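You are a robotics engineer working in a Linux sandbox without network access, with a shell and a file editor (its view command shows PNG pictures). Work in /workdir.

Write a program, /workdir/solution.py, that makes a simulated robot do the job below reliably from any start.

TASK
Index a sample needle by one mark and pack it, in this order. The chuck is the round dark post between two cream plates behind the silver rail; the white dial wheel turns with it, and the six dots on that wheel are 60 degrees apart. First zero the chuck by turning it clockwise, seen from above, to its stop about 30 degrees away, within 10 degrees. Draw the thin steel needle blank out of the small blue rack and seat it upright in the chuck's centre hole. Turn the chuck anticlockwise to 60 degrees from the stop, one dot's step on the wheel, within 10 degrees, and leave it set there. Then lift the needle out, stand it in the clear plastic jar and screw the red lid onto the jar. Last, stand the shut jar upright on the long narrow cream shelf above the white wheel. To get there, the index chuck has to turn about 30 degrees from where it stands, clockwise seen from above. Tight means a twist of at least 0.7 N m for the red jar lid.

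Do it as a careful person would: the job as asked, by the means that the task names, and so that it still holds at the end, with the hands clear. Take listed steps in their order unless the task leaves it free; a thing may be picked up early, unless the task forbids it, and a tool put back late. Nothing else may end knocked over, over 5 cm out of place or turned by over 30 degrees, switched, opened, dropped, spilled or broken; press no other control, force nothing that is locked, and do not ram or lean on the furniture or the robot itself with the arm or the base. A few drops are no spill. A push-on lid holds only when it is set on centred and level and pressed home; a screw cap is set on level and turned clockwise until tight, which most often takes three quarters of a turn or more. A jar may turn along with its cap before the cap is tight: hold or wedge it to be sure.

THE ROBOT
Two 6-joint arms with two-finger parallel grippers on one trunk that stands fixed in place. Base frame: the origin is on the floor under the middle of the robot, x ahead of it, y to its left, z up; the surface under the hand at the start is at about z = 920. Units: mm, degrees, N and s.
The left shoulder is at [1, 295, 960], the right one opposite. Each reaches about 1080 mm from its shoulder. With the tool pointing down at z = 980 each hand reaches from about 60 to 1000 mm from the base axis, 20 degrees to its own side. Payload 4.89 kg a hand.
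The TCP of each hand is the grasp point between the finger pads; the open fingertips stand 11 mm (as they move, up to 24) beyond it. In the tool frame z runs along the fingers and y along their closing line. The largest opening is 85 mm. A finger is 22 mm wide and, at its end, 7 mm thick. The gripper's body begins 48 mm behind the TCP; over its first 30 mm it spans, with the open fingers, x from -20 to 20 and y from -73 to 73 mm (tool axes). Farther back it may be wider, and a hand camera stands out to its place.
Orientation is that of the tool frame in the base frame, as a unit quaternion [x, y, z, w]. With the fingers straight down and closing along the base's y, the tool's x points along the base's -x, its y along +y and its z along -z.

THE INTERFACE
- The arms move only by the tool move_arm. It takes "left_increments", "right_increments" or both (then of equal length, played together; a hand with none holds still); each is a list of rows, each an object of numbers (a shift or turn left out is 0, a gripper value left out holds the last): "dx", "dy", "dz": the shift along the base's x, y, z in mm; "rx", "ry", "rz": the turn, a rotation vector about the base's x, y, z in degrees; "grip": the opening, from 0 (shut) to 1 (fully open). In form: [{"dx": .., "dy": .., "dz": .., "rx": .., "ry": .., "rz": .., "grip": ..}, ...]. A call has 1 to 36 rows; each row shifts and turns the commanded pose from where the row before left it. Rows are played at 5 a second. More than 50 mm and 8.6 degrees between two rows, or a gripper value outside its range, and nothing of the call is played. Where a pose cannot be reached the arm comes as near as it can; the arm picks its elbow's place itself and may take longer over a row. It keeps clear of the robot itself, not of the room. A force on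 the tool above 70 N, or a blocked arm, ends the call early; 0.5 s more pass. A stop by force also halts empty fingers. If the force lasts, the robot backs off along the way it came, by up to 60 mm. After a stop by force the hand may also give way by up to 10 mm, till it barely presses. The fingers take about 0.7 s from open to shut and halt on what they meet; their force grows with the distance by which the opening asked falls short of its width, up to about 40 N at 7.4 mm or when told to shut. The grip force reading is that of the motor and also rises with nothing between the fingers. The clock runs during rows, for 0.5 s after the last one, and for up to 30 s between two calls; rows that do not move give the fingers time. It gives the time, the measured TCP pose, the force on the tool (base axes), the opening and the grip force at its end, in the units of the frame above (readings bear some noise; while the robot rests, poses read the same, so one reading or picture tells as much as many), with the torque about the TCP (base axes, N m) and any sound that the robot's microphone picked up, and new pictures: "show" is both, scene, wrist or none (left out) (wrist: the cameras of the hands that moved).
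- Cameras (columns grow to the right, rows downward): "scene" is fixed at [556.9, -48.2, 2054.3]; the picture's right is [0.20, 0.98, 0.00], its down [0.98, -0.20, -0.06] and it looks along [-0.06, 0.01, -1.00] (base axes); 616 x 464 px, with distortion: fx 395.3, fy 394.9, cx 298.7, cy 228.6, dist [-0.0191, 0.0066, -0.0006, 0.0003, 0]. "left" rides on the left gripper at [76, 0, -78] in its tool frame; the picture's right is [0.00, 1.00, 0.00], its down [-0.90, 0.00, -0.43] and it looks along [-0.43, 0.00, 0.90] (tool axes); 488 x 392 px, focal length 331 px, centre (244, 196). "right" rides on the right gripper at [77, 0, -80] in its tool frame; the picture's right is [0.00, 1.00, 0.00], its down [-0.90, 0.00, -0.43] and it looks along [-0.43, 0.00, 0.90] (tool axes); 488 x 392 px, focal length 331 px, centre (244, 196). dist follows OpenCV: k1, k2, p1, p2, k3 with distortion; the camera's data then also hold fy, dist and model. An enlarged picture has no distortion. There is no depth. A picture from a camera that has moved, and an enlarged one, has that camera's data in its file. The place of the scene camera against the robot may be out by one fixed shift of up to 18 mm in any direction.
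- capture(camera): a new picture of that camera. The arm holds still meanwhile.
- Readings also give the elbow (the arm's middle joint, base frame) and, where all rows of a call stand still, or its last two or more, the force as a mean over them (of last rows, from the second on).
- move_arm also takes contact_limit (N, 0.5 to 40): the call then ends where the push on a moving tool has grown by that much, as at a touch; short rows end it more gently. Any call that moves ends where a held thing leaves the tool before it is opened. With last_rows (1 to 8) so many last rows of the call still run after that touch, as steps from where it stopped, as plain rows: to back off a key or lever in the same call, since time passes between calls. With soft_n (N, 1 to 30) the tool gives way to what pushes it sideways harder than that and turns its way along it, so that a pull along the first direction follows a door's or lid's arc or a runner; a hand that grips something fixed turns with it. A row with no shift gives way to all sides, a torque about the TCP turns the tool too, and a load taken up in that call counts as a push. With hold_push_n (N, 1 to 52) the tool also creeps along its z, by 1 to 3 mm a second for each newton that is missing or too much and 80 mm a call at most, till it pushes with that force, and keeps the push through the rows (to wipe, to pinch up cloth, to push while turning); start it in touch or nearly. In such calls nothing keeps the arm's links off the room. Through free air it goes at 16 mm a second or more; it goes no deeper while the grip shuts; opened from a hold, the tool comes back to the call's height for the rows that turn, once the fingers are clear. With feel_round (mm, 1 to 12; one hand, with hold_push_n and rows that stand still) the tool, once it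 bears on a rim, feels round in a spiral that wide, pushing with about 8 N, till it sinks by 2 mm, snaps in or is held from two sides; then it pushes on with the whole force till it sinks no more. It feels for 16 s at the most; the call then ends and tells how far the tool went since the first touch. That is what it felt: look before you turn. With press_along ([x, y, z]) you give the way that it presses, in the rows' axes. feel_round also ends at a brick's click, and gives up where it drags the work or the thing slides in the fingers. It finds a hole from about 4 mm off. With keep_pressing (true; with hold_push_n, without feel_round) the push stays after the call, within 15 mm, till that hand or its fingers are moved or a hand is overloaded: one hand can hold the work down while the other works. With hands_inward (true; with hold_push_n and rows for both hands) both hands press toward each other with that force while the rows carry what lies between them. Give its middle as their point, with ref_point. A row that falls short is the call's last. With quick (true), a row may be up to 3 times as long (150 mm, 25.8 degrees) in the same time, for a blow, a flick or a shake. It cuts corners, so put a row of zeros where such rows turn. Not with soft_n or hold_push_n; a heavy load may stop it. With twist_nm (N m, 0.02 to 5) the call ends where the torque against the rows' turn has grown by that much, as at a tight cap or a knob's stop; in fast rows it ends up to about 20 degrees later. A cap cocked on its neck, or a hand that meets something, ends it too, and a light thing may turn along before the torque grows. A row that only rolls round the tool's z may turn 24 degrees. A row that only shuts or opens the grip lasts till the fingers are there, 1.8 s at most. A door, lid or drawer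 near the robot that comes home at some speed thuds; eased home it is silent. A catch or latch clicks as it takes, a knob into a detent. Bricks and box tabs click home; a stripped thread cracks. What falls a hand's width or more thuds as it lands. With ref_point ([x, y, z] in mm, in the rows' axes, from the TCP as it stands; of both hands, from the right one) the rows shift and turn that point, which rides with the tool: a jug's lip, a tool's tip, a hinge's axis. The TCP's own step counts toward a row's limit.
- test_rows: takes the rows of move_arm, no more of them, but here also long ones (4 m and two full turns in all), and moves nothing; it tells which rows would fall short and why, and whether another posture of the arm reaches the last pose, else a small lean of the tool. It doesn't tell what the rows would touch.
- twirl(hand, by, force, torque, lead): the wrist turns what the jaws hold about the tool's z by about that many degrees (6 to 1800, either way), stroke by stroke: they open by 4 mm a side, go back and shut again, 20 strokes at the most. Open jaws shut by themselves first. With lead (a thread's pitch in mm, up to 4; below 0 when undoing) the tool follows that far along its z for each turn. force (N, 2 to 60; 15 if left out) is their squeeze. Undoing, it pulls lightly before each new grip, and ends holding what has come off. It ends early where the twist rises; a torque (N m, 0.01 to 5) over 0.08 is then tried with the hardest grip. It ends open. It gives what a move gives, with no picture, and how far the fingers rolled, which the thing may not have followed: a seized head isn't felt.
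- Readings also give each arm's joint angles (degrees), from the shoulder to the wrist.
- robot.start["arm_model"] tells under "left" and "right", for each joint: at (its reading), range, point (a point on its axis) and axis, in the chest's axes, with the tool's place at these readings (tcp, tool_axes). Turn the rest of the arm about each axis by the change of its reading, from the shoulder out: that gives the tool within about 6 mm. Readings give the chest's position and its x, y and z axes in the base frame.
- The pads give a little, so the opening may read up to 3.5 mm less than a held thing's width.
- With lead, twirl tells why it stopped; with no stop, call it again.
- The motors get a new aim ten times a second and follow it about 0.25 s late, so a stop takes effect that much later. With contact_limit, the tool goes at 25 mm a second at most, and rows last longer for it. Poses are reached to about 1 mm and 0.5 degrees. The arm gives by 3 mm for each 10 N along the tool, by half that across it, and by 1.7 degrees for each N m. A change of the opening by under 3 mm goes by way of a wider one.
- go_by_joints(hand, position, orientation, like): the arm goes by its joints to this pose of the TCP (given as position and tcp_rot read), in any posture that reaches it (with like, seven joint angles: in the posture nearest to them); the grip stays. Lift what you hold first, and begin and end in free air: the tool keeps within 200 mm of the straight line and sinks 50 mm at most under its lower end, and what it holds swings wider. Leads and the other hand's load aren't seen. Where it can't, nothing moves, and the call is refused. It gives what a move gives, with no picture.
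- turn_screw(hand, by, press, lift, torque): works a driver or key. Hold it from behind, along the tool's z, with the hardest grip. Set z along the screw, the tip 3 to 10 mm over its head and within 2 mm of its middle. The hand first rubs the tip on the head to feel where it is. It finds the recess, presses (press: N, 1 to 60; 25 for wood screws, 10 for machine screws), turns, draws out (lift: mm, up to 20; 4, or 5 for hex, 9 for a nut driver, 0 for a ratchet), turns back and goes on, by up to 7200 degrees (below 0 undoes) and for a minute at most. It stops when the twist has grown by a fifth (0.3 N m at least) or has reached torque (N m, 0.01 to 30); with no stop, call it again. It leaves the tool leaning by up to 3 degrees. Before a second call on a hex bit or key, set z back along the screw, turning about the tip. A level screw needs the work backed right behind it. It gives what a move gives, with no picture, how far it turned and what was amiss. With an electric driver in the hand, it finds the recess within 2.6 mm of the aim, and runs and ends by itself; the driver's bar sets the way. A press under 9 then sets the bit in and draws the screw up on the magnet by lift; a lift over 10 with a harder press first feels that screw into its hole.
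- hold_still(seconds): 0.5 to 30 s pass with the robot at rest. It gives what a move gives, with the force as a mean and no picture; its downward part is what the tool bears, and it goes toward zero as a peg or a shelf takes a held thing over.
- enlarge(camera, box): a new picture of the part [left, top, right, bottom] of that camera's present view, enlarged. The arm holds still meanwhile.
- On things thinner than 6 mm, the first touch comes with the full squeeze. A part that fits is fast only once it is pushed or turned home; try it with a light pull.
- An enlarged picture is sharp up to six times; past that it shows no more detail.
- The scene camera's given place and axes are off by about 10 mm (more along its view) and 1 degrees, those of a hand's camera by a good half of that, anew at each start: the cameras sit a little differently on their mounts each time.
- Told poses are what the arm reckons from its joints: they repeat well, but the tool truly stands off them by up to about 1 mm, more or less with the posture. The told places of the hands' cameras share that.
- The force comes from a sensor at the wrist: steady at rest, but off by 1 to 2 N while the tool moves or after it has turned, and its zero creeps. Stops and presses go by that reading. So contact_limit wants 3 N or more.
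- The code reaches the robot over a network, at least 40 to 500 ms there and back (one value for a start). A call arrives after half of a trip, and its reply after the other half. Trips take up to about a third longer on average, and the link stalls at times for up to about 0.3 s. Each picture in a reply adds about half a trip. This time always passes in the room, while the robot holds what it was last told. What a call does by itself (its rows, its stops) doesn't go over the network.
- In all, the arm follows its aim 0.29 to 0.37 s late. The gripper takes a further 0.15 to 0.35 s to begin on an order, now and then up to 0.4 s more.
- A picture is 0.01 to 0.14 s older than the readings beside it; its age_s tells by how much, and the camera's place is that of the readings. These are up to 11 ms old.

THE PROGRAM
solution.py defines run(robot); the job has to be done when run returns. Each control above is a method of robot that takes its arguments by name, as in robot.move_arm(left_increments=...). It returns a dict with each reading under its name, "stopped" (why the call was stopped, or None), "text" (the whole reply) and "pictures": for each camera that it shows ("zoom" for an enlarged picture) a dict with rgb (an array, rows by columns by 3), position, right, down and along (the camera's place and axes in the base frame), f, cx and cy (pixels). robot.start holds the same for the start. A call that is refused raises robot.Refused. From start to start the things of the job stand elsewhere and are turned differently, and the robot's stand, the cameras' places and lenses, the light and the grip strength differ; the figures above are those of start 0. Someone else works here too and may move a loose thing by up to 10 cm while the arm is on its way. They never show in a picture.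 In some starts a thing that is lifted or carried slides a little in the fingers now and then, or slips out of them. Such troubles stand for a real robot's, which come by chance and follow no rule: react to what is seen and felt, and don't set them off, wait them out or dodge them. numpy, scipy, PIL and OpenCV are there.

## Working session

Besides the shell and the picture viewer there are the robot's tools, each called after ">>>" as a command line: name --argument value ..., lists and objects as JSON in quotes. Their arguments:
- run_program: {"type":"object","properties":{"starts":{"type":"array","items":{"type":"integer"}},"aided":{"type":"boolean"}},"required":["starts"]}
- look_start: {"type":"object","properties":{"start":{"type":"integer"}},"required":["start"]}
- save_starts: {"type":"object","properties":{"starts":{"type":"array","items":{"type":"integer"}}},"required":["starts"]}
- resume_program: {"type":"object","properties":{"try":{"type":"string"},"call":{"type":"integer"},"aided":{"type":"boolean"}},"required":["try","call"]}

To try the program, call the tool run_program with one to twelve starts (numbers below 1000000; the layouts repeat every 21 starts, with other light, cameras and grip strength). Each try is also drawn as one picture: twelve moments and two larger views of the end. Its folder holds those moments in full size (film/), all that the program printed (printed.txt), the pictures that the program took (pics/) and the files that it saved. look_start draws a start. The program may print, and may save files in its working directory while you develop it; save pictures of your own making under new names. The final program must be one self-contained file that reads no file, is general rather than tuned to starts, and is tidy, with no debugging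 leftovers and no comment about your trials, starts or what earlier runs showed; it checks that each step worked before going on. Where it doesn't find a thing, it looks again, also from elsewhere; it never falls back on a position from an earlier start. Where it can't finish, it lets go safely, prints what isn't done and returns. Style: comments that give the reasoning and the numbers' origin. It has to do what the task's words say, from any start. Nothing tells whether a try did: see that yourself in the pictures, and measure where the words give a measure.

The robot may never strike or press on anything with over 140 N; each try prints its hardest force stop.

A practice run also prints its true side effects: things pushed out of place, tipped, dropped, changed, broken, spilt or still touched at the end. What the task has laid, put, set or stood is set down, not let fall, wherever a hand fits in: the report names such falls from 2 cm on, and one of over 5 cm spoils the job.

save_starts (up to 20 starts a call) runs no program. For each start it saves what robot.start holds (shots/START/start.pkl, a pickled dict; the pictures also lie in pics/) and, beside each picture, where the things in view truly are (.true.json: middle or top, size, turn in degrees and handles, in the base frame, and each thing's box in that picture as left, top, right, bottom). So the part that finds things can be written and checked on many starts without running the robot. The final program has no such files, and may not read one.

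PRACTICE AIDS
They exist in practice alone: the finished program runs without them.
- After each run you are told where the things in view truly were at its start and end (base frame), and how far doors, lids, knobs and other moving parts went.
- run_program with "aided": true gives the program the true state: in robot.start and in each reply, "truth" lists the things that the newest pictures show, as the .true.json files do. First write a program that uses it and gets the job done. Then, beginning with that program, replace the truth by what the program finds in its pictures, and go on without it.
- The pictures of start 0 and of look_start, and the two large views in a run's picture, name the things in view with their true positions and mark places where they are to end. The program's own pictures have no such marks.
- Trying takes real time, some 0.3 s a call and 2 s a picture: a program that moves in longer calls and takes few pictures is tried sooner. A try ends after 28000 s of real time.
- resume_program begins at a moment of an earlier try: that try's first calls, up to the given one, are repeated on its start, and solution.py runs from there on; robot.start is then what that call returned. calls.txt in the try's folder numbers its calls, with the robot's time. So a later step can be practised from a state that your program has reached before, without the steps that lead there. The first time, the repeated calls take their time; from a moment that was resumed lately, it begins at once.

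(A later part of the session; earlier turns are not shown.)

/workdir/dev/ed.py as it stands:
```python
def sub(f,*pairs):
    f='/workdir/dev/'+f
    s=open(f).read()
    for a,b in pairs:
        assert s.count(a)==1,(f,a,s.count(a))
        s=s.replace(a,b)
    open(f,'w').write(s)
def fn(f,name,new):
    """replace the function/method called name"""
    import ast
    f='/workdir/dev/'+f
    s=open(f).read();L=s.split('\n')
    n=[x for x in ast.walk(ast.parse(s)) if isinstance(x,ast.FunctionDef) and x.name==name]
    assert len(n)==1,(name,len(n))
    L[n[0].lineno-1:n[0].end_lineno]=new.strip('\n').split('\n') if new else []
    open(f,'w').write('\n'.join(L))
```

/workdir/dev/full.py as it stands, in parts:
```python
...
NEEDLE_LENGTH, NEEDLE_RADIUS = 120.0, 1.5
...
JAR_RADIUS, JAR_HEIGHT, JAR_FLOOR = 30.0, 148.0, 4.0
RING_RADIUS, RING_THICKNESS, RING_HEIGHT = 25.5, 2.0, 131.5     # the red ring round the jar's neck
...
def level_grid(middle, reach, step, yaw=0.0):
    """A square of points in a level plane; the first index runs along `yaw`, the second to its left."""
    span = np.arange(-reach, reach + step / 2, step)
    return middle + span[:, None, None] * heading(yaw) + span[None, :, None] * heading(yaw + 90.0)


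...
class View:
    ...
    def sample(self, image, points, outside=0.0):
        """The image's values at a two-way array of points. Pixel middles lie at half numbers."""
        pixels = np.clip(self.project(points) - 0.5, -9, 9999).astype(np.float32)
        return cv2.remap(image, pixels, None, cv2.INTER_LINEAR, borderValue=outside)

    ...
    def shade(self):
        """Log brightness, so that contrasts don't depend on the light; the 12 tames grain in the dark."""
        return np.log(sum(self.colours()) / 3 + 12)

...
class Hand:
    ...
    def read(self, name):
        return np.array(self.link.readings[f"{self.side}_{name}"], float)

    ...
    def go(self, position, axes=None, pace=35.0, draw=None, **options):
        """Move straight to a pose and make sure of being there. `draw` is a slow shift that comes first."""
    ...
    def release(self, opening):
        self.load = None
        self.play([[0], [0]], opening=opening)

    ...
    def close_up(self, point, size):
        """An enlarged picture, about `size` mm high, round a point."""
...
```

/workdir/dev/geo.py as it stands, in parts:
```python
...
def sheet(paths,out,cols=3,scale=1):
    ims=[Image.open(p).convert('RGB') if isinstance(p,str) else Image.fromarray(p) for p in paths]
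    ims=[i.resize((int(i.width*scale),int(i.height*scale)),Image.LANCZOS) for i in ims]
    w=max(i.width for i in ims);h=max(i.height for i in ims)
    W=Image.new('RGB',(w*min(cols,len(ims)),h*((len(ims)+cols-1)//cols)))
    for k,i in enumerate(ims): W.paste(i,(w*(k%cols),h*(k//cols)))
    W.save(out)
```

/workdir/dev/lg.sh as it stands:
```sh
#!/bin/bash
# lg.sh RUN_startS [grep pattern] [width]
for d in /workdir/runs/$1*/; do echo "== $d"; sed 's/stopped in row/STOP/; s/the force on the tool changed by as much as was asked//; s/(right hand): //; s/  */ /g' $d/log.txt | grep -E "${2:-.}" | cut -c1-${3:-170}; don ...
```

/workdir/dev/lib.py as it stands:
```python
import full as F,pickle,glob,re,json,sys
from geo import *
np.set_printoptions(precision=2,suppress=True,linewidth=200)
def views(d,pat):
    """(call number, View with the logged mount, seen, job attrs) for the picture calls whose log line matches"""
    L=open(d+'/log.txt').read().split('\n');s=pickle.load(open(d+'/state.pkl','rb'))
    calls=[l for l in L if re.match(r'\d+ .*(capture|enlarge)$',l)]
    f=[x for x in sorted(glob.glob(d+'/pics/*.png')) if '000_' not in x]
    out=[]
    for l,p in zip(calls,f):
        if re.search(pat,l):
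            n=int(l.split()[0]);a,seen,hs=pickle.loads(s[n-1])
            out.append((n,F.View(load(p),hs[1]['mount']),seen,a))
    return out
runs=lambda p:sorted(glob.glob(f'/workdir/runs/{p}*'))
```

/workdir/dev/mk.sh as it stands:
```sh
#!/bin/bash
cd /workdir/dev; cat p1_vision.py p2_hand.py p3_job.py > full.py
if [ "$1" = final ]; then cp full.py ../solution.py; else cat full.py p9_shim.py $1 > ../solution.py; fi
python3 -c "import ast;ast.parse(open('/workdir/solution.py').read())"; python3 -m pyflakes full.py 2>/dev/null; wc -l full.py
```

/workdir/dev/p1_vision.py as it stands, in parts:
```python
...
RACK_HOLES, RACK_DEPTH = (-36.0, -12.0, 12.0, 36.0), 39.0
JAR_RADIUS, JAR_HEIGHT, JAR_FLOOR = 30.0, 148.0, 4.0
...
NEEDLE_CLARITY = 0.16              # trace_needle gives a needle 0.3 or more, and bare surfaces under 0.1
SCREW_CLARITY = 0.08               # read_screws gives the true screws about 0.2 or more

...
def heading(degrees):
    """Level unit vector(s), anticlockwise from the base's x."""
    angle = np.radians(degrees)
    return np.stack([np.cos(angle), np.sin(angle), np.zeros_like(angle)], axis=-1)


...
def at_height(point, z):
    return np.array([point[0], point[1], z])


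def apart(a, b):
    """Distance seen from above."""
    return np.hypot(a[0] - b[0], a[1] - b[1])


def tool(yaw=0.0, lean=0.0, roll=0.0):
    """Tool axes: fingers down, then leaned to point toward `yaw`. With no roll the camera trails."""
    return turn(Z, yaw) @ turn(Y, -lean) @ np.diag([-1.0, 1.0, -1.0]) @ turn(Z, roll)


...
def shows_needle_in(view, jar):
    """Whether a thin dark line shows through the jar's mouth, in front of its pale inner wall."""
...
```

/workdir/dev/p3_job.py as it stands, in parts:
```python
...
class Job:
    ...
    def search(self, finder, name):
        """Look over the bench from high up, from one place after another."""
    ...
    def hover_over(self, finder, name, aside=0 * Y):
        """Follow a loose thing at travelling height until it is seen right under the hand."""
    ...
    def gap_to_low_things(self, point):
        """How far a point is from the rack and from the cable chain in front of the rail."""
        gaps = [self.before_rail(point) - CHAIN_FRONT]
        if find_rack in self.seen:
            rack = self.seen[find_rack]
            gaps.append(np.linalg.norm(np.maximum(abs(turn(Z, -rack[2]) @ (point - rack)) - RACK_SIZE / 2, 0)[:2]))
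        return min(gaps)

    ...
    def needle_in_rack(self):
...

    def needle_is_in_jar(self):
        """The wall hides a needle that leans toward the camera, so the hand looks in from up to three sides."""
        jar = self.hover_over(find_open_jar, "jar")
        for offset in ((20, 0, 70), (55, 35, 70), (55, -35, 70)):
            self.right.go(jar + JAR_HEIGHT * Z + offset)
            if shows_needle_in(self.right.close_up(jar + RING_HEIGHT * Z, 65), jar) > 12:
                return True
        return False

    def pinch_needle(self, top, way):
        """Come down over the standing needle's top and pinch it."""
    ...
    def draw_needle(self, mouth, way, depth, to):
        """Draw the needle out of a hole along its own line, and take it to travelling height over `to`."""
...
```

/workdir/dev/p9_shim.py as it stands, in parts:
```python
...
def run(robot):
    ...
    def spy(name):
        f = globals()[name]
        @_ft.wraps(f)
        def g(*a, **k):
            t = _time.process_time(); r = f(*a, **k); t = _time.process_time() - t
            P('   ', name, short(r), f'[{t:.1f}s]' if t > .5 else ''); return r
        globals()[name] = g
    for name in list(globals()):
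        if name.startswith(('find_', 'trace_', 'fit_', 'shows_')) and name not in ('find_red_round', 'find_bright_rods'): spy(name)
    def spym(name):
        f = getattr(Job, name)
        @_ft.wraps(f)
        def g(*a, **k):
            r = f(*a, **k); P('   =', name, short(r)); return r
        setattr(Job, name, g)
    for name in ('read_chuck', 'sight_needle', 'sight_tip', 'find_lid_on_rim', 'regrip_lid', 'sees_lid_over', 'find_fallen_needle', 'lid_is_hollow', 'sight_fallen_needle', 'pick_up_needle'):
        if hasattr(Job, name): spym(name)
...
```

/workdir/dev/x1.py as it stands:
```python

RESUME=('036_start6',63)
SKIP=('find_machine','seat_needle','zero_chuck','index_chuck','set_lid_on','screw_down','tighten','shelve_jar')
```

>>> resume_program --try "036_start6" --call 63 --aided true

```text
start 6: the program crashed; ended at 89 s after 2 calls; force stops 0; side effects: none; picture: runs/037_start6/film.png
truly, at the start (base frame, mm): index chuck middle [685.0, -133.0, 1006.0], turned to 30.0 degrees (shut 0.0, open 240.0); needle blank middle [366.0, 205.0, 986.0], turned -90.0 degrees; index chuck bore top [685.0, -133.0, 1000.0], turned -60.0 degrees; needle jar middle [487.0, -7.0, 994.0], turned 88.0 degrees; narrow feed shelf top [800.0, 10.0, 1078.0], turned -90.0 degrees; blue needle rack middle [400.0, 207.0, 942.0], turned 0.0 degrees; banded card pack middle [402.0, 345.0, 957.0], turned -90.0 degrees; white index wheel middle [654.0, 68.0, 975.0], turned to 30.0 degrees (shut 0.0, open 240.0); red jar lid middle [380.0, -150.0, 927.0], turned -90.0 degrees; needle pallet middle [711.0, -322.0, 1196.0], turned -90.0 degrees; card holder middle [400.0, 345.0, 950.0], turned -90.0 degrees; needle pallet middle [710.0, -321.0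, 1176.0], turned -90.0 degrees; needle pallet middle [711.0, -323.0, 1155.0], turned -89.0 degrees
truly, at the end (base frame, mm): index chuck middle [685.0, -133.0, 1006.0], turned to 30.0 degrees (shut 0.0, open 240.0); needle blank middle [493.0, -220.0, 930.0], turned 18.0 degrees; index chuck bore top [685.0, -133.0, 1000.0], turned -60.0 degrees; needle jar middle [487.0, -7.0, 994.0], turned 88.0 degrees; narrow feed shelf top [800.0, 10.0, 1078.0], turned -90.0 degrees; white index wheel middle [654.0, 68.0, 975.0], turned to 30.0 degrees (shut 0.0, open 240.0); needle pallet middle [710.0, -322.0, 1135.0], turned -90.0 degrees; needle pallet middle [711.0, -321.0, 1114.0], turned -91.0 degrees; needle pallet middle [710.0, -321.0, 1176.0], turned -90.0 degrees; needle pallet middle [711.0, -323.0, 1155.0], turned -89.0 degrees; needle pallet middle [710.0, -323.0, 1094.0], turned -90.0 degrees; needle pallet middle [711.0, -322.0, 1196.0], turned -90.0 degrees; needle pallet middle [711.0, -322.0, 1073.0], turned -90.0 degrees; needle pallet middle [710.0, -321.0, 1053.0], turned -90.0 degrees; needle pallet middle [711.0, -323.0, 1033.0], turned -90.0 degrees; blue needle rack middle [400.0, 207.0, 942.0], turned 0.0 degrees
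truly, parts that move: index chuck turns from 0 (shut) to 240 (open) degrees: 30 at the start, 30 to 30 on the way, 30 at the end; white index wheel turns from 0 (shut) to 240 (open) degrees: 30 at the start, 30 to 30 on the way, 30 at the end
Traceback (most recent call last):
  File "solution.py", line 1434, in run
    try: _run(Proxy())
         ~~~~^^^^^^^^^
  File "solution.py", line 1340, in run
    job = Job(robot)
  File "solution.py", line 1371, in _jinit
    a, seen, hs = _pk.loads(_pk.load(open(f'/workdir/runs/{RESUME[0]}/state.pkl', 'rb'))[RESUME[1]])
                            ~~~~~~~~~~~~~~~~~~~~~~~~~~~~~~~~~~~~~~~~~~~~~~~~~~~~~~~~~~~~^^^^^^^^^^^
KeyError: 63
```

```bash
cd /workdir/dev && python3 - <<'E'
from lib import *
ims=[]
for s in (6,7,8,2):
    for n,v,seen,a in views(runs(f'036_start{s}')[0],r'needle_is_in_jar enlarge')[:3]: ims.append(v.picture['rgb'])
sheet(ims,'m.png',6,.5)
E
ls m.png
```

```text
m.png
```

View /workdir/dev/m.png

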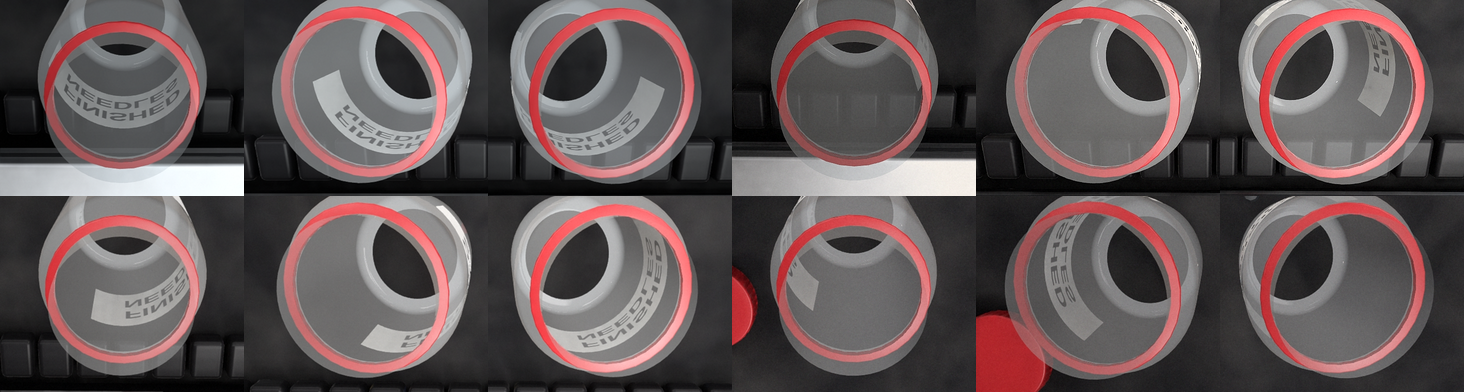

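```bash
cd /workdir/dev && cat > tv8.py <<'E'
from lib import *
from full import *
def sc(view,jar,pc,th,fl=JAR_RADIUS):
    step = 0.4
    grid = level_grid(jar + NEEDLE_LENGTH * Z, 45, step)
    def from_axis(height):
        crossing = view.origin + (grid - view.origin) * (view.origin - jar - height * Z)[2] / (view.origin - grid[0, 0])[2]
        return np.linalg.norm((crossing - jar)[..., :2], axis=2)
    wall = (from_axis(RING_HEIGHT) < RING_RADIUS - 4.5) & (from_axis(0) > fl)
    plan=view.sample(view.shade(), grid)
    darker = cv2.morphologyEx(np.minimum(plan,np.percentile(plan[wall],pc)), cv2.MORPH_BLACKHAT, np.ones((15, 15)))
    return round(np.sum(wall & (darker > th)) * step ** 2)
neg=[(v,seen['find_open_jar']) for d in runs('036') for n,v,seen,a in views(d,r'needle_is_in_jar enlarge')[:3]]
pos=[[(v,seen['find_open_jar']) for n,v,seen,a in views(d,r'(set_lid_on|hold_jar)>confirm')][1:3] for d in runs('034')+runs('033') if '4218' not in d]
for pc,th in ((50,.3),(50,.2),(30,.2),(30,.3),(25,.15)):
    print(pc,th,'neg',sorted(sc(*x,pc,th) for x in neg)[-6:],'pos',sorted(max(sc(*x,pc,th) for x in p) for p in pos))
E
python3 tv8.py
```

```text
50 0.3 neg [0, 6, 6, 6, 8, 27] pos [21, 24, 27, 31, 32, 36, 40, 40, 44, 44, 46, 47, 47, 52, 52, 53, 55, 56, 57, 58, 65, 66, 73]
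50 0.2 neg [5, 67, 69, 73, 74, 81] pos [35, 37, 38, 43, 48, 51, 60, 63, 65, 66, 69, 74, 78, 82, 82, 86, 89, 91, 92, 100, 102, 106, 108]
30 0.2 neg [0, 28, 31, 39, 51, 66] pos [20, 28, 29, 31, 33, 35, 38, 43, 43, 44, 46, 46, 48, 54, 58, 58, 59, 64, 68, 72, 73, 82, 97]
30 0.3 neg [0, 1, 1, 1, 3, 5] pos [11, 19, 24, 24, 28, 30, 34, 35, 37, 41, 41, 41, 43, 44, 46, 46, 52, 53, 53, 54, 60, 60, 62]
25 0.15 neg [2, 58, 61, 63, 65, 76] pos [21, 29, 31, 32, 35, 36, 40, 44, 44, 48, 48, 48, 55, 56, 58, 59, 69, 69, 71, 76, 80, 86, 124]
```

```bash
cd /workdir/dev && python3 - <<'E'
s=open('tv8.py').read()
s=s.replace("return round(np.sum(wall & (darker > th)) * step ** 2)","return round(float(np.sort(cv2.blur(darker,(th,th))[wall])[-40])*100)").replace("((50,.3),(50,.2),(30,.2),(30,.3),(25,.15))","((50,1),(50,5),(30,1),(30,5),(30,7),(40,5))")
open('tv8.py','w').write(s)
E
python3 tv8.py
```

```text
50 1 neg [17, 29, 30, 30, 30, 36] pos [56, 67, 68, 69, 72, 75, 81, 83, 85, 85, 86, 90, 91, 94, 95, 95, 95, 96, 99, 101, 103, 107, 118]
50 5 neg [16, 25, 26, 29, 29, 31] pos [44, 47, 49, 55, 55, 64, 65, 66, 69, 69, 71, 73, 74, 74, 76, 77, 81, 82, 83, 87, 88, 90, 103]
30 1 neg [14, 23, 24, 25, 25, 28] pos [43, 56, 58, 61, 63, 65, 74, 75, 75, 75, 78, 78, 79, 80, 86, 87, 88, 89, 91, 94, 96, 103, 113]
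30 5 neg [13, 20, 21, 22, 24, 25] pos [33, 42, 43, 43, 48, 53, 57, 58, 59, 59, 60, 61, 62, 67, 67, 70, 70, 71, 75, 76, 78, 81, 100]
30 7 neg [12, 19, 20, 22, 24, 24] pos [29, 38, 39, 40, 42, 49, 50, 50, 51, 51, 52, 52, 53, 58, 59, 59, 63, 63, 68, 70, 72, 76, 90]
40 5 neg [14, 23, 24, 26, 27, 28] pos [37, 46, 46, 50, 50, 59, 62, 62, 62, 64, 66, 68, 71, 73, 74, 74, 77, 78, 79, 82, 87, 87, 102]
```

```bash
cd /workdir/dev && python3 - <<'E'
from ed import *
fn('p1_vision.py','shows_needle_in','''
def darkest_line_in(view, jar):
    """How much darker than the jar's pale inner wall anything thin is that shows through its mouth."""
    rays = level_grid(jar + NEEDLE_LENGTH * Z, 45, 0.4) - view.origin

    def from_axis(height):
        return np.linalg.norm((view.origin + rays * (jar[2] + height - view.origin[2]) / rays[..., 2:] - jar)[..., :2], axis=2)

    wall = (from_axis(RING_HEIGHT) < RING_RADIUS - 4.5) & (from_axis(0) > JAR_RADIUS)
    plan = view.sample(view.shade(), view.origin + rays)
    # The label is dimmed to the wall's shade, or its letters would count.
    darker = cv2.morphologyEx(np.minimum(plan, np.median(plan[wall])), cv2.MORPH_BLACKHAT, np.ones((15, 15)))
    return np.sort(darker[wall])[-40]
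''')
sub('p1_vision.py',("""        return np.linalg.norm((view.origin + rays * (jar[2] + height - view.origin[2]) / rays[..., 2:] - jar)[..., :2], axis=2)
""","""        to_axis = jar + height * Z - view.origin
        return np.linalg.norm(rays * to_axis[2] / rays[..., 2:] - to_axis, axis=2)
"""),
("SCREW_CLARITY = 0.08 ","NEEDLE_DARKNESS = 0.42             # darkest_line_in gives a needle over 0.5, and an empty jar under 0.4\nSCREW_CLARITY = 0.08 "))
sub('p3_job.py',("shows_needle_in(self.right.close_up(jar + RING_HEIGHT * Z, 65), jar) > 12","darkest_line_in(self.right.close_up(jar + RING_HEIGHT * Z, 65), jar) > NEEDLE_DARKNESS"))
sub('p9_shim.py',("'shows_'","'darkest_'"))
E
sed -i 's/,63)/,62)/' x1.py; ./mk.sh x1.py
cat > lr.sh <<'E'
#!/bin/bash
# lr.sh RUN from-pattern [lines]
./lg.sh $1 | sed -n "/$2/,\$p" | grep -v 'enlarge$\|capture$\|trace_needle\|find_rack\|= sight_needle\|find_open\|needle_in_ch\|swing_left\|park_left' | sed 's/Mz [-0-9.]* //; s/ [0-9.]*s [a-z_]*>/ /' | head -${3:-50}
E
chmod +x lr.sh
```

```text
1360 full.py
```

>>> resume_program --try "036_start6" --call 62 --aided true

```text
start 6: the program ran to its end; ended at 420 s after 237 calls; force stops 0; side effects: none; picture: runs/038_start6/film.png
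truly, at the start (base frame, mm): index chuck middle [685.0, -133.0, 1006.0], turned to 30.0 degrees (shut 0.0, open 240.0); needle blank middle [366.0, 205.0, 986.0], turned -90.0 degrees; index chuck bore top [685.0, -133.0, 1000.0], turned -60.0 degrees; needle jar middle [487.0, -7.0, 994.0], turned 88.0 degrees; narrow feed shelf top [800.0, 10.0, 1078.0], turned -90.0 degrees; blue needle rack middle [400.0, 207.0, 942.0], turned 0.0 degrees; banded card pack middle [402.0, 345.0, 957.0], turned -90.0 degrees; white index wheel middle [654.0, 68.0, 975.0], turned to 30.0 degrees (shut 0.0, open 240.0); red jar lid middle [380.0, -150.0, 927.0], turned -90.0 degrees; needle pallet middle [711.0, -322.0, 1196.0], turned -90.0 degrees; card holder middle [400.0, 345.0, 950.0], turned -90.0 degrees; needle pallet middle [710.0, -321.0, 1176.0], turned -90.0 degrees; needle pallet middle [711.0, -323.0, 1155.0], turned -89.0 degrees
truly, at the end (base frame, mm): index chuck middle [685.0, -133.0, 1006.0], turned to 30.0 degrees (shut 0.0, open 240.0); needle blank middle [476.0, -6.0, 983.0], turned 155.0 degrees; index chuck bore top [685.0, -133.0, 1000.0], turned -60.0 degrees; needle jar middle [487.0, -7.0, 994.0], turned 88.0 degrees; narrow feed shelf top [800.0, 10.0, 1078.0], turned -90.0 degrees; red jar lid middle [380.0, -150.0, 927.0], turned -90.0 degrees; needle pallet middle [711.0, -322.0, 1196.0], turned -90.0 degrees; needle pallet middle [710.0, -321.0, 1176.0], turned -90.0 degrees; white index wheel middle [654.0, 68.0, 975.0], turned to 30.0 degrees (shut 0.0, open 240.0); needle pallet middle [711.0, -323.0, 1155.0], turned -89.0 degrees; needle pallet middle [710.0, -322.0, 1135.0], turned -90.0 degrees; needle pallet middle [711.0, -321.0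, 1114.0], turned -91.0 degrees; banded card pack middle [402.0, 345.0, 957.0], turned -90.0 degrees; needle pallet middle [710.0, -323.0, 1094.0], turned -90.0 degrees; needle pallet middle [711.0, -322.0, 1073.0], turned -90.0 degrees; card holder middle [400.0, 345.0, 950.0], turned -90.0 degrees
truly, parts that move: index chuck turns from 0 (shut) to 240 (open) degrees: 30 at the start, 30 to 30 on the way, 30 at the end; white index wheel turns from 0 (shut) to 240 (open) degrees: 30 at the start, 30 to 30 on the way, 30 at the end
Stopped: the needle is not to be seen. Not done: standing the needle in the jar; setting the lid on the jar; screwing the lid down; tightening the lid; standing the jar on the shelf
```

```bash
cd /workdir/dev && ./lr.sh 038 find_fallen 50
```

```text
 = find_fallen_needle [ 497.4 -225.9 -53.2]
83 hover_over r [ 497.8 -225.5 1230.3] F[-0.6 -1.3 1.3] o24.1 j6 8 
 = find_fallen_needle [ 495.2 -221.5 -52.1]
85 hover_over r [ 495.5 -221.5 1230.1] F[ 0.1 -0.9 1.1] o24.1 j6 8 
 = find_fallen_needle [ 495.1 -221.5 -52.2]
87 look_along r [ 495.3 -222. 1119.7] F[-0.3 0.1 0.8] o24.1 j6 60 
 = find_fallen_needle [ 495.8 -224.9 -53.3]
89 look_along r [ 567.1 -170.6 1119.9] F[-0.6 0. 0.8] o24.1 j6 65 
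 = find_fallen_needle [ 493.3 -226.5 -55.8]
 = sight_fallen_needle ([ 494.2 -222.8 930.3] -53.31 7.59)
91 pick_up_needle r [ 468.8 -189. 1120.1] F[-0.8 0.4 1.5] o14.0 j6 76 
92 pick_up_needle r [ 468.8 -188.9 1004.2] F[-1.2 1. 2.8] o14.0 j6 76 
93 feel r [ 469.3 -188.8 947.1] F[ 0.3 -0.7 -0.6] o14.0 j6 76 STOP 25 
94 pick_up_needle r [ 469.3 -188.8 947. ] F[-1.8 -2.4 11. ] o14.0 j6 76 
95 grip r [ 468.5 -188.3 946.8] F[-2.5 -1.8 11.4] o3.1 j6 76 
96 pick_up_needle r [ 468.5 -188.3 946.9] F[ 0.2 -0.4 -0.3] o3.1 j6 76 
 = pick_up_needle ([-34.7 0. 30.4] 12.41 1.00)
97 roll_over r [ 468.2 -188.9 1194. ] F[ 0.1 -0.9 -1.7] o3.1 j6 76 
98 roll_over r [ 371.5 -114.3 1193.2] F[ 2.4 -3. -1.2] o3.1 j6 -18 
100 roll_over l [ 362.5 -2.4 1169.8] F[-3. -1.3 0.5] o43.1 j6 -90 
101 roll_over l [ 422.7 -53.2 1169.9] F[-2.9 -1. 0. ] o43.1 j6 -90 
102 release l [ 422.8 -53.1 1170.1] F[-2.4 -1.2 1. ] o2.8 j6 -90 
103 release r [ 371.7 -114.4 1192.9] F[ 1.6 -3.1 -1.6] o12.0 j6 -18 
104 roll_over r [ 371.1 -114.5 1352.1] F[ 1.7 -2.7 -2.1] o12.0 j6 -16 
105 grip l [ 423. -53. 1169.8] F[-2.1 -1.2 0.5] o2.8 j6 -90 
106 roll_over l [ 423.5 -53. 1170.8] F[-1.6 -0.3 1.1] o2.8 j6 -2 
 TRUE needle blank [ 431. -60. 1213. 180.] -162.0 
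107 rescue_needle r [ 429.9 -59.6 1319.4] F[ 2.5 -3.3 -1.5] o0.0 j6 -13 
108 feel r [ 429.8 -59.6 1296.1] F[0.3 0.3 1.3] o0.0 j6 -13 STOP 15 
109 rescue_needle r [ 429.8 -59.8 1301.1] F[-0.3 0.6 0.5] o0.0 j6 -13 
110 release r [ 429.8 -59.8 1301.1] F[-0.1 0.8 0.6] o24.1 j6 -13 
111 pinch_needle r [ 429.9 -59.6 1284.9] F[ 0.6 -0.4 0.9] o24.1 j6 -13 
112 grip r [ 429.9 -59.7 1284.9] F[ 0.1 -0.7 0.7] o3.1 j6 -13 
117 hover_over r [ 487.5 -62.6 1230.4] F[-1.3 0.9 -0.2] o3.1 j6 26 
119 188.2s stand_needle_in_jar r [ 486.5 -6.5 1219.7] F[-0.6 0.3 -0.3] o3.1 j6 31 
120 190.2s stand_needle_in_jar r [ 487.2 -7.2 1112.7] F[-0.1 -0.1 -0.8] o3.1 j6 31 
122 feel r [ 486.9 -6.9 1064.3] F[-0.2 0.3 0.3] o3.1 j6 31 
123 release r [ 486.9 -6.9 1064.4] F[-0.1 0.4 0.5] o8.1 j6 31 
 TRUE needle blank [476. -7. 983. 169.] 155.0 in tool [11.1 -0.2 81.4]
124 196.6s stand_needle_in_jar r [ 487.3 -7.1 1072.1] F[-0.5 0.6 -0.2] o8.1 j6 31 
125 release r [ 487.3 -7.1 1072.1] F[-0.2 0.4 0. ] o0.0 j6 31 
126 201.0s stand_needle_in_jar r [ 487. -6.8 1137.9] F[-0.5 0.7 0.2] o0.0 j6 31 
127 hover_over r [ 486.5 -7.1 1230. ] F[-0.7 0.6 -0.2] o0.0 j6 31 
128 hover_over r [ 488.1 -7.6 1230.1] F[-0.9 0.8 0.5] o0.0 j6 31 
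130 needle_is_in_jar r [ 506.4 -7.3 1138.1] F[-0.1 0.5 0.5] o0.0 j6 30 
 darkest_line_in 0.08 
132 needle_is_in_jar r [ 541.8 26.8 1137.5] F[-0.2 0.2 0. ] o0.0 j6 31 
 darkest_line_in 0.09 
134 needle_is_in_jar r [ 542.3 -41.5 1138.4] F[ 0. 1.5 -0.3] o0.0 j6 26 
 darkest_line_in 0.16 
```

```bash
cd /workdir/dev && python3 - <<'E'
from lib import *
f=sorted(glob.glob(runs('038')[0]+'/pics/*zoom.png'))
sheet(f[-3:],'m.png',3,.7)
E
```

```text
(no output)
```

View /workdir/dev/m.png

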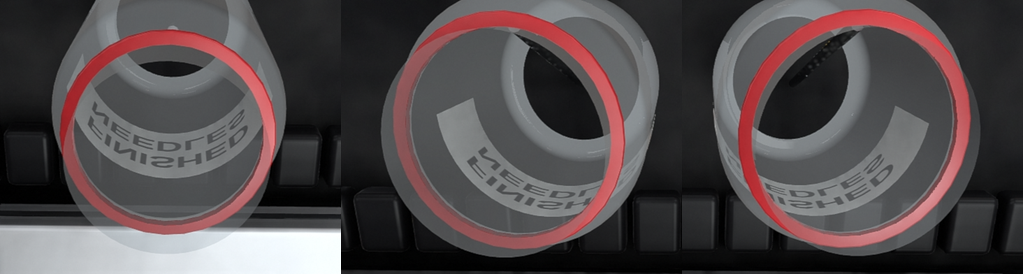

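```bash
cd /workdir/dev && python3 - <<'E'
from ed import *
sub('p3_job.py',("""        for offset in ((20, 0, 70), (55, 35, 70), (55, -35, 70)):
            self.right.go(jar + JAR_HEIGHT * Z + offset)
""","""        for yaw in (0, 120, -100):
            self.right.go(jar + (JAR_HEIGHT + 70) * Z + 15 * heading(yaw), tool(yaw / 3))
"""))
fn('p3_job.py','needle_is_in_jar','''
    def needle_is_in_jar(self):
        """The wall hides a needle that leans toward the camera, so the hand looks in from up to three sides."""
        jar = self.hover_over(find_open_jar, "jar")
        for yaw in (-90, 20, 130):
            self.right.go(jar + (JAR_HEIGHT + 70) * Z + 15 * heading(yaw), tool(yaw))
            if darkest_line_in(self.right.close_up(jar + RING_HEIGHT * Z, 65), jar) > NEEDLE_DARKNESS:
                return True
        return False
''')
sub('p1_vision.py',("(from_axis(0) > JAR_RADIUS)","(from_axis(0) > JAR_RADIUS - 3)"))
E
cat > x1.py <<'E'

import random as _rnd
SKIP=('zero_chuck','index_chuck','set_lid_on','screw_down','tighten','shelve_jar')
def _seat(s):
    s.search(find_open_jar,'jar')
    n=s.needle_in_rack(); s.draw_needle(*n,RACK_DEPTH,to=n[0])
    h=s.right
    while True:
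        p=np.array([s.rail[0]-_rnd.uniform(95,250),_rnd.uniform(-200,150),1230]); yaw=_rnd.uniform(-60,60)
        if apart(p,s.seen[find_open_jar])>75 and s.gap_to_low_things(p)>15: break
    h.go(p,tool(yaw,-8)); h.go(at_height(p,1060 if apart(p,s.seen[find_open_jar])>130 else 1100))
    h.has_dropped=True; h.release(12)
Job.seat_needle=_seat
E
./mk.sh x1.py;python3 - <<'E'
from lib import *
print(sorted(round(float(F.darkest_line_in(v,seen['find_open_jar'])),2) for d in runs('036') for n,v,seen,a in views(d,r'needle_is_in_jar enlarge'))[-8:])
E
```

```text
1360 full.py
[0.31, 0.31, 0.31, 0.31, 0.31, 0.32, 0.36, 0.37]
```

>>> run_program --starts '[0,3,9,11,17,18,19,20]' --aided true

```text
start 0: the program ran to its end; ended at 560 s after 297 calls; force stops 0; side effects: none; picture: runs/039_start0/film.png
truly, at the start (base frame, mm): index chuck middle [685.0, -183.0, 1006.0], turned to 30.0 degrees (shut 0.0, open 240.0); needle blank middle [366.0, 167.0, 986.0], turned -90.0 degrees; index chuck bore top [685.0, -183.0, 1000.0], turned -60.0 degrees; needle jar middle [459.0, 0.0, 994.0], turned 25.0 degrees; narrow feed shelf top [800.0, -40.0, 1078.0], turned -90.0 degrees; blue needle rack middle [400.0, 169.0, 942.0], turned 0.0 degrees; banded card pack middle [402.0, 295.0, 957.0], turned -90.0 degrees; red jar lid middle [380.0, -200.0, 927.0], turned -90.0 degrees; card holder middle [400.0, 295.0, 950.0], turned -90.0 degrees; needle pallet middle [711.0, -372.0, 1196.0], turned -90.0 degrees; white index wheel middle [654.0, 18.0, 975.0], turned to 30.0 degrees (shut 0.0, open 240.0); needle pallet middle [710.0, -371.0, 1176.0], turned -91.0 degrees; needle pallet middle [711.0, -373.0, 1155.0], turned -90.0 degrees
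truly, at the end (base frame, mm): index chuck middle [685.0, -183.0, 1006.0], turned to 30.0 degrees (shut 0.0, open 240.0); needle blank middle [128.0, -193.0, 48.0], turned -141.0 degrees; index chuck bore top [685.0, -183.0, 1000.0], turned -60.0 degrees; needle jar middle [339.0, -53.0, 994.0], turned 25.0 degrees; narrow feed shelf top [800.0, -40.0, 1078.0], turned -90.0 degrees; white index wheel middle [654.0, 18.0, 975.0], turned to 30.0 degrees (shut 0.0, open 240.0); red jar lid middle [380.0, -200.0, 927.0], turned -90.0 degrees; blue needle rack middle [400.0, 169.0, 942.0], turned 0.0 degrees; needle pallet middle [711.0, -372.0, 1196.0], turned -90.0 degrees; needle pallet middle [710.0, -371.0, 1176.0], turned -91.0 degrees; needle pallet middle [711.0, -373.0, 1155.0], turned -90.0 degrees; needle pallet middle [710.0, -372.0, 1135.0], turned -90.0 degrees; banded card pack middle [402.0, 295.0, 957.0], turned -90.0 degrees; needle pallet middle [711.0, -371.0, 1114.0], turned -91.0 degrees; needle pallet middle [710.0, -373.0, 1094.0], turned -90.0 degrees; card holder middle [400.0, 295.0, 950.0], turned -90.0 degrees
truly, parts that move: index chuck turns from 0 (shut) to 240 (open) degrees: 30 at the start, 30 to 30 on the way, 30 at the end; white index wheel turns from 0 (shut) to 240 (open) degrees: 30 at the start, 30 to 30 on the way, 30 at the end
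Stopped: the needle is not to be seen. Not done: standing the needle in the jar; setting the lid on the jar; screwing the lid down; tightening the lid; standing the jar on the shelf

start 3: the program ran to its end; ended at 312 s after 164 calls; force stops 0; side effects: none; picture: runs/039_start3/film.png
truly, at the start (base frame, mm): index chuck middle [685.0, -183.0, 1006.0], turned to 30.0 degrees (shut 0.0, open 240.0); needle blank middle [415.0, 98.0, 986.0], turned -90.0 degrees; index chuck bore top [685.0, -183.0, 1000.0], turned -60.0 degrees; needle jar middle [334.0, -26.0, 994.0], turned 120.0 degrees; narrow feed shelf top [800.0, -40.0, 1078.0], turned -90.0 degrees; needle pallet middle [711.0, -372.0, 1196.0], turned -90.0 degrees; needle pallet middle [710.0, -371.0, 1176.0], turned -91.0 degrees; blue needle rack middle [449.0, 100.0, 942.0], turned 0.0 degrees; red jar lid middle [380.0, -200.0, 927.0], turned -90.0 degrees; needle pallet middle [711.0, -373.0, 1155.0], turned -90.0 degrees; needle pallet middle [710.0, -372.0, 1135.0], turned -90.0 degrees; needle pallet middle [711.0, -371.0, 1114.0], turned -91.0 degrees; needle pallet middle [710.0, -373.0, 1094.0], turned -90.0 degrees; needle pallet middle [711.0, -372.0, 1073.0], turned -90.0 degrees; needle pallet middle [710.0, -371.0, 1053.0], turned -91.0 degrees; banded card pack middle [402.0, 295.0, 957.0], turned -90.0 degrees
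truly, at the end (base frame, mm): index chuck middle [685.0, -183.0, 1006.0], turned to 30.0 degrees (shut 0.0, open 240.0); needle blank middle [330.0, -77.0, 983.0], turned -13.0 degrees; index chuck bore top [685.0, -183.0, 1000.0], turned -60.0 degrees; needle jar middle [334.0, -87.0, 994.0], turned 120.0 degrees; narrow feed shelf top [800.0, -40.0, 1078.0], turned -90.0 degrees; red jar lid middle [380.0, -200.0, 927.0], turned -90.0 degrees; blue needle rack middle [449.0, 100.0, 942.0], turned 0.0 degrees; white index wheel middle [654.0, 18.0, 975.0], turned to 30.0 degrees (shut 0.0, open 240.0); banded card pack middle [402.0, 295.0, 957.0], turned -90.0 degrees; card holder middle [400.0, 295.0, 950.0], turned -90.0 degrees
truly, parts that move: index chuck turns from 0 (shut) to 240 (open) degrees: 30 at the start, 30 to 30 on the way, 30 at the end; white index wheel turns from 0 (shut) to 240 (open) degrees: 30 at the start, 30 to 30 on the way, 30 at the end

start 9: the program ran to its end; ended at 219 s after 118 calls; force stops 0; side effects: none; picture: runs/039_start9/film.png
truly, at the start (base frame, mm): index chuck middle [685.0, -133.0, 1006.0], turned to 30.0 degrees (shut 0.0, open 240.0); needle blank middle [366.0, 220.0, 986.0], turned -90.0 degrees; index chuck bore top [685.0, -133.0, 1000.0], turned -60.0 degrees; needle jar middle [398.0, 104.0, 994.0], turned 128.0 degrees; narrow feed shelf top [800.0, 10.0, 1078.0], turned -90.0 degrees; blue needle rack middle [400.0, 222.0, 942.0], turned 0.0 degrees; banded card pack middle [402.0, 345.0, 957.0], turned -90.0 degrees; card holder middle [400.0, 345.0, 950.0], turned -90.0 degrees; red jar lid middle [380.0, -150.0, 927.0], turned -90.0 degrees; needle pallet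 middle [711.0, -322.0, 1196.0], turned -90.0 degrees; white index wheel middle [654.0, 68.0, 975.0], turned to 30.0 degrees (shut 0.0, open 240.0); needle pallet middle [710.0, -321.0, 1176.0], turned -90.0 degrees; needle pallet middle [711.0, -323.0, 1155.0], turned -89.0 degrees; needle pallet middle [710.0, -322.0, 1135.0], turned -90.0 degrees; needle pallet middle [711.0, -321.0, 1114.0], turned -91.0 degrees
truly, at the end (base frame, mm): index chuck middle [685.0, -133.0, 1006.0], turned to 30.0 degrees (shut 0.0, open 240.0); needle blank middle [403.0, 33.0, 983.0], turned -6.0 degrees; index chuck bore top [685.0, -133.0, 1000.0], turned -60.0 degrees; needle jar middle [408.0, 43.0, 994.0], turned 128.0 degrees; narrow feed shelf top [800.0, 10.0, 1078.0], turned -90.0 degrees; red jar lid middle [380.0, -150.0, 927.0], turned -90.0 degrees; blue needle rack middle [400.0, 222.0, 942.0], turned 0.0 degrees; white index wheel middle [654.0, 68.0, 975.0], turned to 30.0 degrees (shut 0.0, open 240.0); banded card pack middle [402.0, 345.0, 957.0], turned -90.0 degrees; card holder middle [400.0, 345.0, 950.0], turned -90.0 degrees
truly, parts that move: index chuck turns from 0 (shut) to 240 (open) degrees: 30 at the start, 30 to 30 on the way, 30 at the end; white index wheel turns from 0 (shut) to 240 (open) degrees: 30 at the start, 30 to 30 on the way, 30 at the end

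start 11: the program ran to its end; ended at 134 s after 76 calls; force stops 0; side effects: none; picture: runs/039_start11/film.png
truly, at the start (base frame, mm): index chuck middle [685.0, -133.0, 1006.0], turned to 30.0 degrees (shut 0.0, open 240.0); needle blank middle [440.0, 149.0, 986.0], turned -90.0 degrees; index chuck bore top [685.0, -133.0, 1000.0], turned -60.0 degrees; needle jar middle [401.0, -229.0, 994.0], turned 21.0 degrees; narrow feed shelf top [800.0, 10.0, 1078.0], turned -90.0 degrees; needle pallet middle [711.0, -322.0, 1196.0], turned -90.0 degrees; needle pallet middle [710.0, -321.0, 1176.0], turned -90.0 degrees; needle pallet middle [711.0, -323.0, 1155.0], turned -89.0 degrees; needle pallet middle [710.0, -322.0, 1135.0], turned -90.0 degrees; blue needle rack middle [477.0, 150.0, 942.0], turned 0.0 degrees; needle pallet middle [711.0, -321.0, 1114.0], turned -91.0 degrees; needle pallet middle [710.0, -323.0, 1094.0], turned -90.0 degrees; red jar lid middle [380.0, -150.0, 927.0], turned -90.0 degrees; needle pallet middle [711.0, -322.0, 1073.0], turned -90.0 degrees; white index wheel middle [654.0, 68.0, 975.0], turned to 30.0 degrees (shut 0.0, open 240.0); needle pallet middle [710.0, -321.0, 1053.0], turned -90.0 degrees
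truly, at the end (base frame, mm): index chuck middle [685.0, -133.0, 1006.0], turned to 30.0 degrees (shut 0.0, open 240.0); needle blank middle [338.0, -122.0, 922.0], turned -26.0 degrees; index chuck bore top [685.0, -133.0, 1000.0], turned -60.0 degrees; needle jar middle [401.0, -229.0, 994.0], turned 21.0 degrees; narrow feed shelf top [800.0, 10.0, 1078.0], turned -90.0 degrees; red jar lid middle [380.0, -150.0, 927.0], turned -90.0 degrees; blue needle rack middle [477.0, 150.0, 942.0], turned 0.0 degrees; needle pallet middle [711.0, -322.0, 1196.0], turned -90.0 degrees; needle pallet middle [710.0, -321.0, 1176.0], turned -90.0 degrees; white index wheel middle [654.0, 68.0, 975.0], turned to 30.0 degrees (shut 0.0, open 240.0); needle pallet middle [711.0, -323.0, 1155.0], turned -89.0 degrees; needle pallet middle [710.0, -322.0, 1135.0], turned -90.0 degrees; banded card pack middle [402.0, 345.0, 957.0], turned -90.0 degrees; needle pallet middle [711.0, -321.0, 1114.0], turned -91.0 degrees; needle pallet middle [710.0, -323.0, 1094.0], turned -90.0 degrees; needle pallet middle [711.0, -322.0, 1073.0], turned -90.0 degrees
truly, parts that move: index chuck turns from 0 (shut) to 240 (open) degrees: 30 at the start, 30 to 30 on the way, 30 at the end; white index wheel turns from 0 (shut) to 240 (open) degrees: 30 at the start, 30 to 30 on the way, 30 at the end
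Stopped: what the right hand held has slipped out. Not done: standing the needle in the jar; setting the lid on the jar; screwing the lid down; tightening the lid; standing the jar on the shelf

start 17: the program ran to its end; ended at 539 s after 293 calls; force stops 0; side effects: none; picture: runs/039_start17/film.png
truly, at the start (base frame, mm): index chuck middle [685.0, -133.0, 1006.0], turned to 30.0 degrees (shut 0.0, open 240.0); needle blank middle [366.0, 105.0, 986.0], turned -90.0 degrees; index chuck bore top [685.0, -133.0, 1000.0], turned -60.0 degrees; needle jar middle [464.0, -107.0, 994.0], turned -134.0 degrees; narrow feed shelf top [800.0, 10.0, 1078.0], turned -90.0 degrees; blue needle rack middle [400.0, 107.0, 942.0], turned 0.0 degrees; red jar lid middle [380.0, -150.0, 927.0], turned -90.0 degrees; needle pallet middle [711.0, -322.0, 1196.0], turned -90.0 degrees; needle pallet middle [710.0, -321.0, 1176.0], turned -90.0 degrees; white index wheel middle [654.0, 68.0, 975.0], turned to 30.0 degrees (shut 0.0, open 240.0); needle pallet middle [711.0, -323.0, 1155.0], turned -89.0 degrees
truly, at the end (base frame, mm): index chuck middle [685.0, -133.0, 1006.0], turned to 30.0 degrees (shut 0.0, open 240.0); needle blank middle [453.0, 15.0, 983.0], turned 11.0 degrees; index chuck bore top [685.0, -133.0, 1000.0], turned -60.0 degrees; needle jar middle [464.0, 12.0, 994.0], turned -134.0 degrees; narrow feed shelf top [800.0, 10.0, 1078.0], turned -90.0 degrees; blue needle rack middle [400.0, 107.0, 942.0], turned 0.0 degrees; white index wheel middle [654.0, 68.0, 975.0], turned to 30.0 degrees (shut 0.0, open 240.0); red jar lid middle [359.0, -174.0, 927.0], turned -73.0 degrees; banded card pack middle [402.0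, 345.0, 957.0], turned -90.0 degrees; card holder middle [400.0, 345.0, 950.0], turned -90.0 degrees; needle pallet middle [710.0, -322.0, 1135.0], turned -90.0 degrees; needle pallet middle [711.0, -321.0, 1114.0], turned -91.0 degrees; needle pallet middle [710.0, -321.0, 1176.0], turned -90.0 degrees; needle pallet middle [711.0, -323.0, 1155.0], turned -89.0 degrees; needle pallet middle [710.0, -323.0, 1094.0], turned -90.0 degrees; needle pallet middle [711.0, -322.0, 1196.0], turned -90.0 degrees
truly, parts that move: index chuck turns from 0 (shut) to 240 (open) degrees: 30 at the start, 30 to 30 on the way, 30 at the end; white index wheel turns from 0 (shut) to 240 (open) degrees: 30 at the start, 30 to 30 on the way, 30 at the end

start 18: the program ran to its end; ended at 218 s after 118 calls; force stops 0; side effects: none; picture: runs/039_start18/film.png
truly, at the start (base frame, mm): index chuck middle [735.0, -183.0, 1006.0], turned to 30.0 degrees (shut 0.0, open 240.0); needle blank middle [416.0, 174.0, 986.0], turned -90.0 degrees; index chuck bore top [735.0, -183.0, 1000.0], turned -60.0 degrees; needle jar middle [399.0, 15.0, 994.0], turned 65.0 degrees; narrow feed shelf top [850.0, -40.0, 1078.0], turned -90.0 degrees; blue needle rack middle [450.0, 176.0, 942.0], turned 0.0 degrees; banded card pack middle [452.0, 295.0, 957.0], turned -90.0 degrees; card holder middle [450.0, 295.0, 950.0], turned -90.0 degrees; red jar lid middle [430.0, -200.0, 927.0], turned -90.0 degrees; white index wheel middle [704.0, 18.0, 975.0], turned to 30.0 degrees (shut 0.0, open 240.0)
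truly, at the end (base frame, mm): index chuck middle [735.0, -183.0, 1006.0], turned to 30.0 degrees (shut 0.0, open 240.0); needle blank middle [393.0, -36.0, 983.0], turned -103.0 degrees; index chuck bore top [735.0, -183.0, 1000.0], turned -60.0 degrees; needle jar middle [388.0, -26.0, 994.0], turned 65.0 degrees; narrow feed shelf top [850.0, -40.0, 1078.0], turned -90.0 degrees; red jar lid middle [430.0, -200.0, 927.0], turned -90.0 degrees; blue needle rack middle [450.0, 175.0, 942.0], turned 1.0 degrees; white index wheel middle [704.0, 18.0, 975.0], turned to 30.0 degrees (shut 0.0, open 240.0); banded card pack middle [452.0, 295.0, 957.0], turned -90.0 degrees; card holder middle [450.0, 295.0, 950.0], turned -90.0 degrees
truly, parts that move: index chuck turns from 0 (shut) to 240 (open) degrees: 30 at the start, 30 to 30 on the way, 30 at the end; white index wheel turns from 0 (shut) to 240 (open) degrees: 30 at the start, 30 to 30 on the way, 30 at the end

start 19: the program ran to its end; ended at 412 s after 189 calls; force stops 0; side effects: none; picture: runs/039_start19/film.png
truly, at the start (base frame, mm): index chuck middle [685.0, -133.0, 1006.0], turned to 30.0 degrees (shut 0.0, open 240.0); needle blank middle [366.0, 196.0, 986.0], turned -90.0 degrees; index chuck bore top [685.0, -133.0, 1000.0], turned -60.0 degrees; needle jar middle [309.0, 92.0, 994.0], turned -171.0 degrees; narrow feed shelf top [800.0, 10.0, 1078.0], turned -90.0 degrees; blue needle rack middle [400.0, 198.0, 942.0], turned 0.0 degrees; red jar lid middle [380.0, -150.0, 927.0], turned -90.0 degrees; needle pallet middle [711.0, -322.0, 1196.0], turned -90.0 degrees; needle pallet middle [710.0, -321.0, 1176.0], turned -91.0 degrees; needle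 pallet middle [711.0, -323.0, 1155.0], turned -90.0 degrees; banded card pack middle [402.0, 345.0, 957.0], turned -90.0 degrees; needle pallet middle [710.0, -322.0, 1135.0], turned -90.0 degrees; needle pallet middle [711.0, -321.0, 1114.0], turned -91.0 degrees
truly, at the end (base frame, mm): index chuck middle [685.0, -133.0, 1006.0], turned to 30.0 degrees (shut 0.0, open 240.0); needle blank middle [436.0, 86.0, 983.0], turned 135.0 degrees; needle jar middle [438.0, 75.0, 994.0], turned -169.0 degrees; narrow feed shelf top [800.0, 10.0, 1078.0], turned -90.0 degrees; blue needle rack middle [400.0, 198.0, 942.0], turned 0.0 degrees; white index wheel middle [654.0, 68.0, 975.0], turned to 30.0 degrees (shut 0.0, open 240.0); red jar lid middle [380.0, -150.0, 927.0], turned -90.0 degrees; banded card pack middle [402.0, 345.0, 957.0], turned -90.0 degrees; card holder middle [400.0, 345.0, 950.0], turned -90.0 degrees
truly, parts that move: index chuck turns from 0 (shut) to 240 (open) degrees: 30 at the start, 30 to 30 on the way, 30 at the end; white index wheel turns from 0 (shut) to 240 (open) degrees: 30 at the start, 30 to 30 on the way, 30 at the end

start 20: the program crashed; ended at 87 s after 48 calls; force stops 0; side effects: none; picture: runs/039_start20/film.png
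truly, at the start (base frame, mm): index chuck middle [685.0, -133.0, 1006.0], turned to 30.0 degrees (shut 0.0, open 240.0); needle blank middle [366.0, 186.0, 986.0], turned -90.0 degrees; index chuck bore top [685.0, -133.0, 1000.0], turned -60.0 degrees; needle jar middle [467.0, 100.0, 994.0], turned -12.0 degrees; narrow feed shelf top [800.0, 10.0, 1078.0], turned -90.0 degrees; blue needle rack middle [400.0, 188.0, 942.0], turned 0.0 degrees; red jar lid middle [380.0, -150.0, 927.0], turned -90.0 degrees; banded card pack middle [402.0, 345.0, 957.0], turned -90.0 degrees; card holder middle [400.0, 345.0, 950.0], turned -90.0 degrees; needle pallet middle [711.0, -322.0, 1196.0], turned -90.0 degrees; needle pallet middle [710.0, -321.0, 1176.0], turned -91.0 degrees; white index wheel middle [654.0, 68.0, 975.0], turned to 30.0 degrees (shut 0.0, open 240.0); needle pallet middle [711.0, -323.0, 1155.0], turned -90.0 degrees; needle pallet middle [710.0, -322.0, 1135.0], turned -90.0 degrees; needle pallet middle [711.0, -321.0, 1114.0], turned -91.0 degrees
truly, at the end (base frame, mm): index chuck middle [685.0, -133.0, 1006.0], turned to 30.0 degrees (shut 0.0, open 240.0); needle blank middle [477.0, 196.0, 951.0], turned -114.0 degrees; index chuck bore top [685.0, -133.0, 1000.0], turned -60.0 degrees; needle jar middle [467.0, 100.0, 994.0], turned -12.0 degrees; narrow feed shelf top [800.0, 10.0, 1078.0], turned -90.0 degrees; blue needle rack middle [400.0, 188.0, 942.0], turned 0.0 degrees; banded card pack middle [402.0, 345.0, 957.0], turned -90.0 degrees; card holder middle [400.0, 345.0, 950.0], turned -90.0 degrees; white index wheel middle [654.0, 68.0, 975.0], turned to 30.0 degrees (shut 0.0, open 240.0); red jar lid middle [380.0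, -150.0, 927.0], turned -90.0 degrees
truly, parts that move: index chuck turns from 0 (shut) to 240 (open) degrees: 30 at the start, 30 to 30 on the way, 30 at the end; white index wheel turns from 0 (shut) to 240 (open) degrees: 30 at the start, 30 to 30 on the way, 30 at the end
Traceback (most recent call last):
  File "solution.py", line 1436, in run
    try: _run(Proxy())
         ~~~~^^^^^^^^^
  File "solution.py", line 1355, in run
    job.persist(step)
    ~~~~~~~~~~~^^^^^^
  File "solution.py", line 1313, in persist
    return step()
  File "solution.py", line 1443, in _seat
    n=s.needle_in_rack(); s.draw_needle(*n,RACK_DEPTH,to=n[0])
                          ~~~~~~~~~~~~~^^^^^^^^^^^^^^^^^^^^^^^
TypeError: Value after * must be an iterable, not NoneType
```

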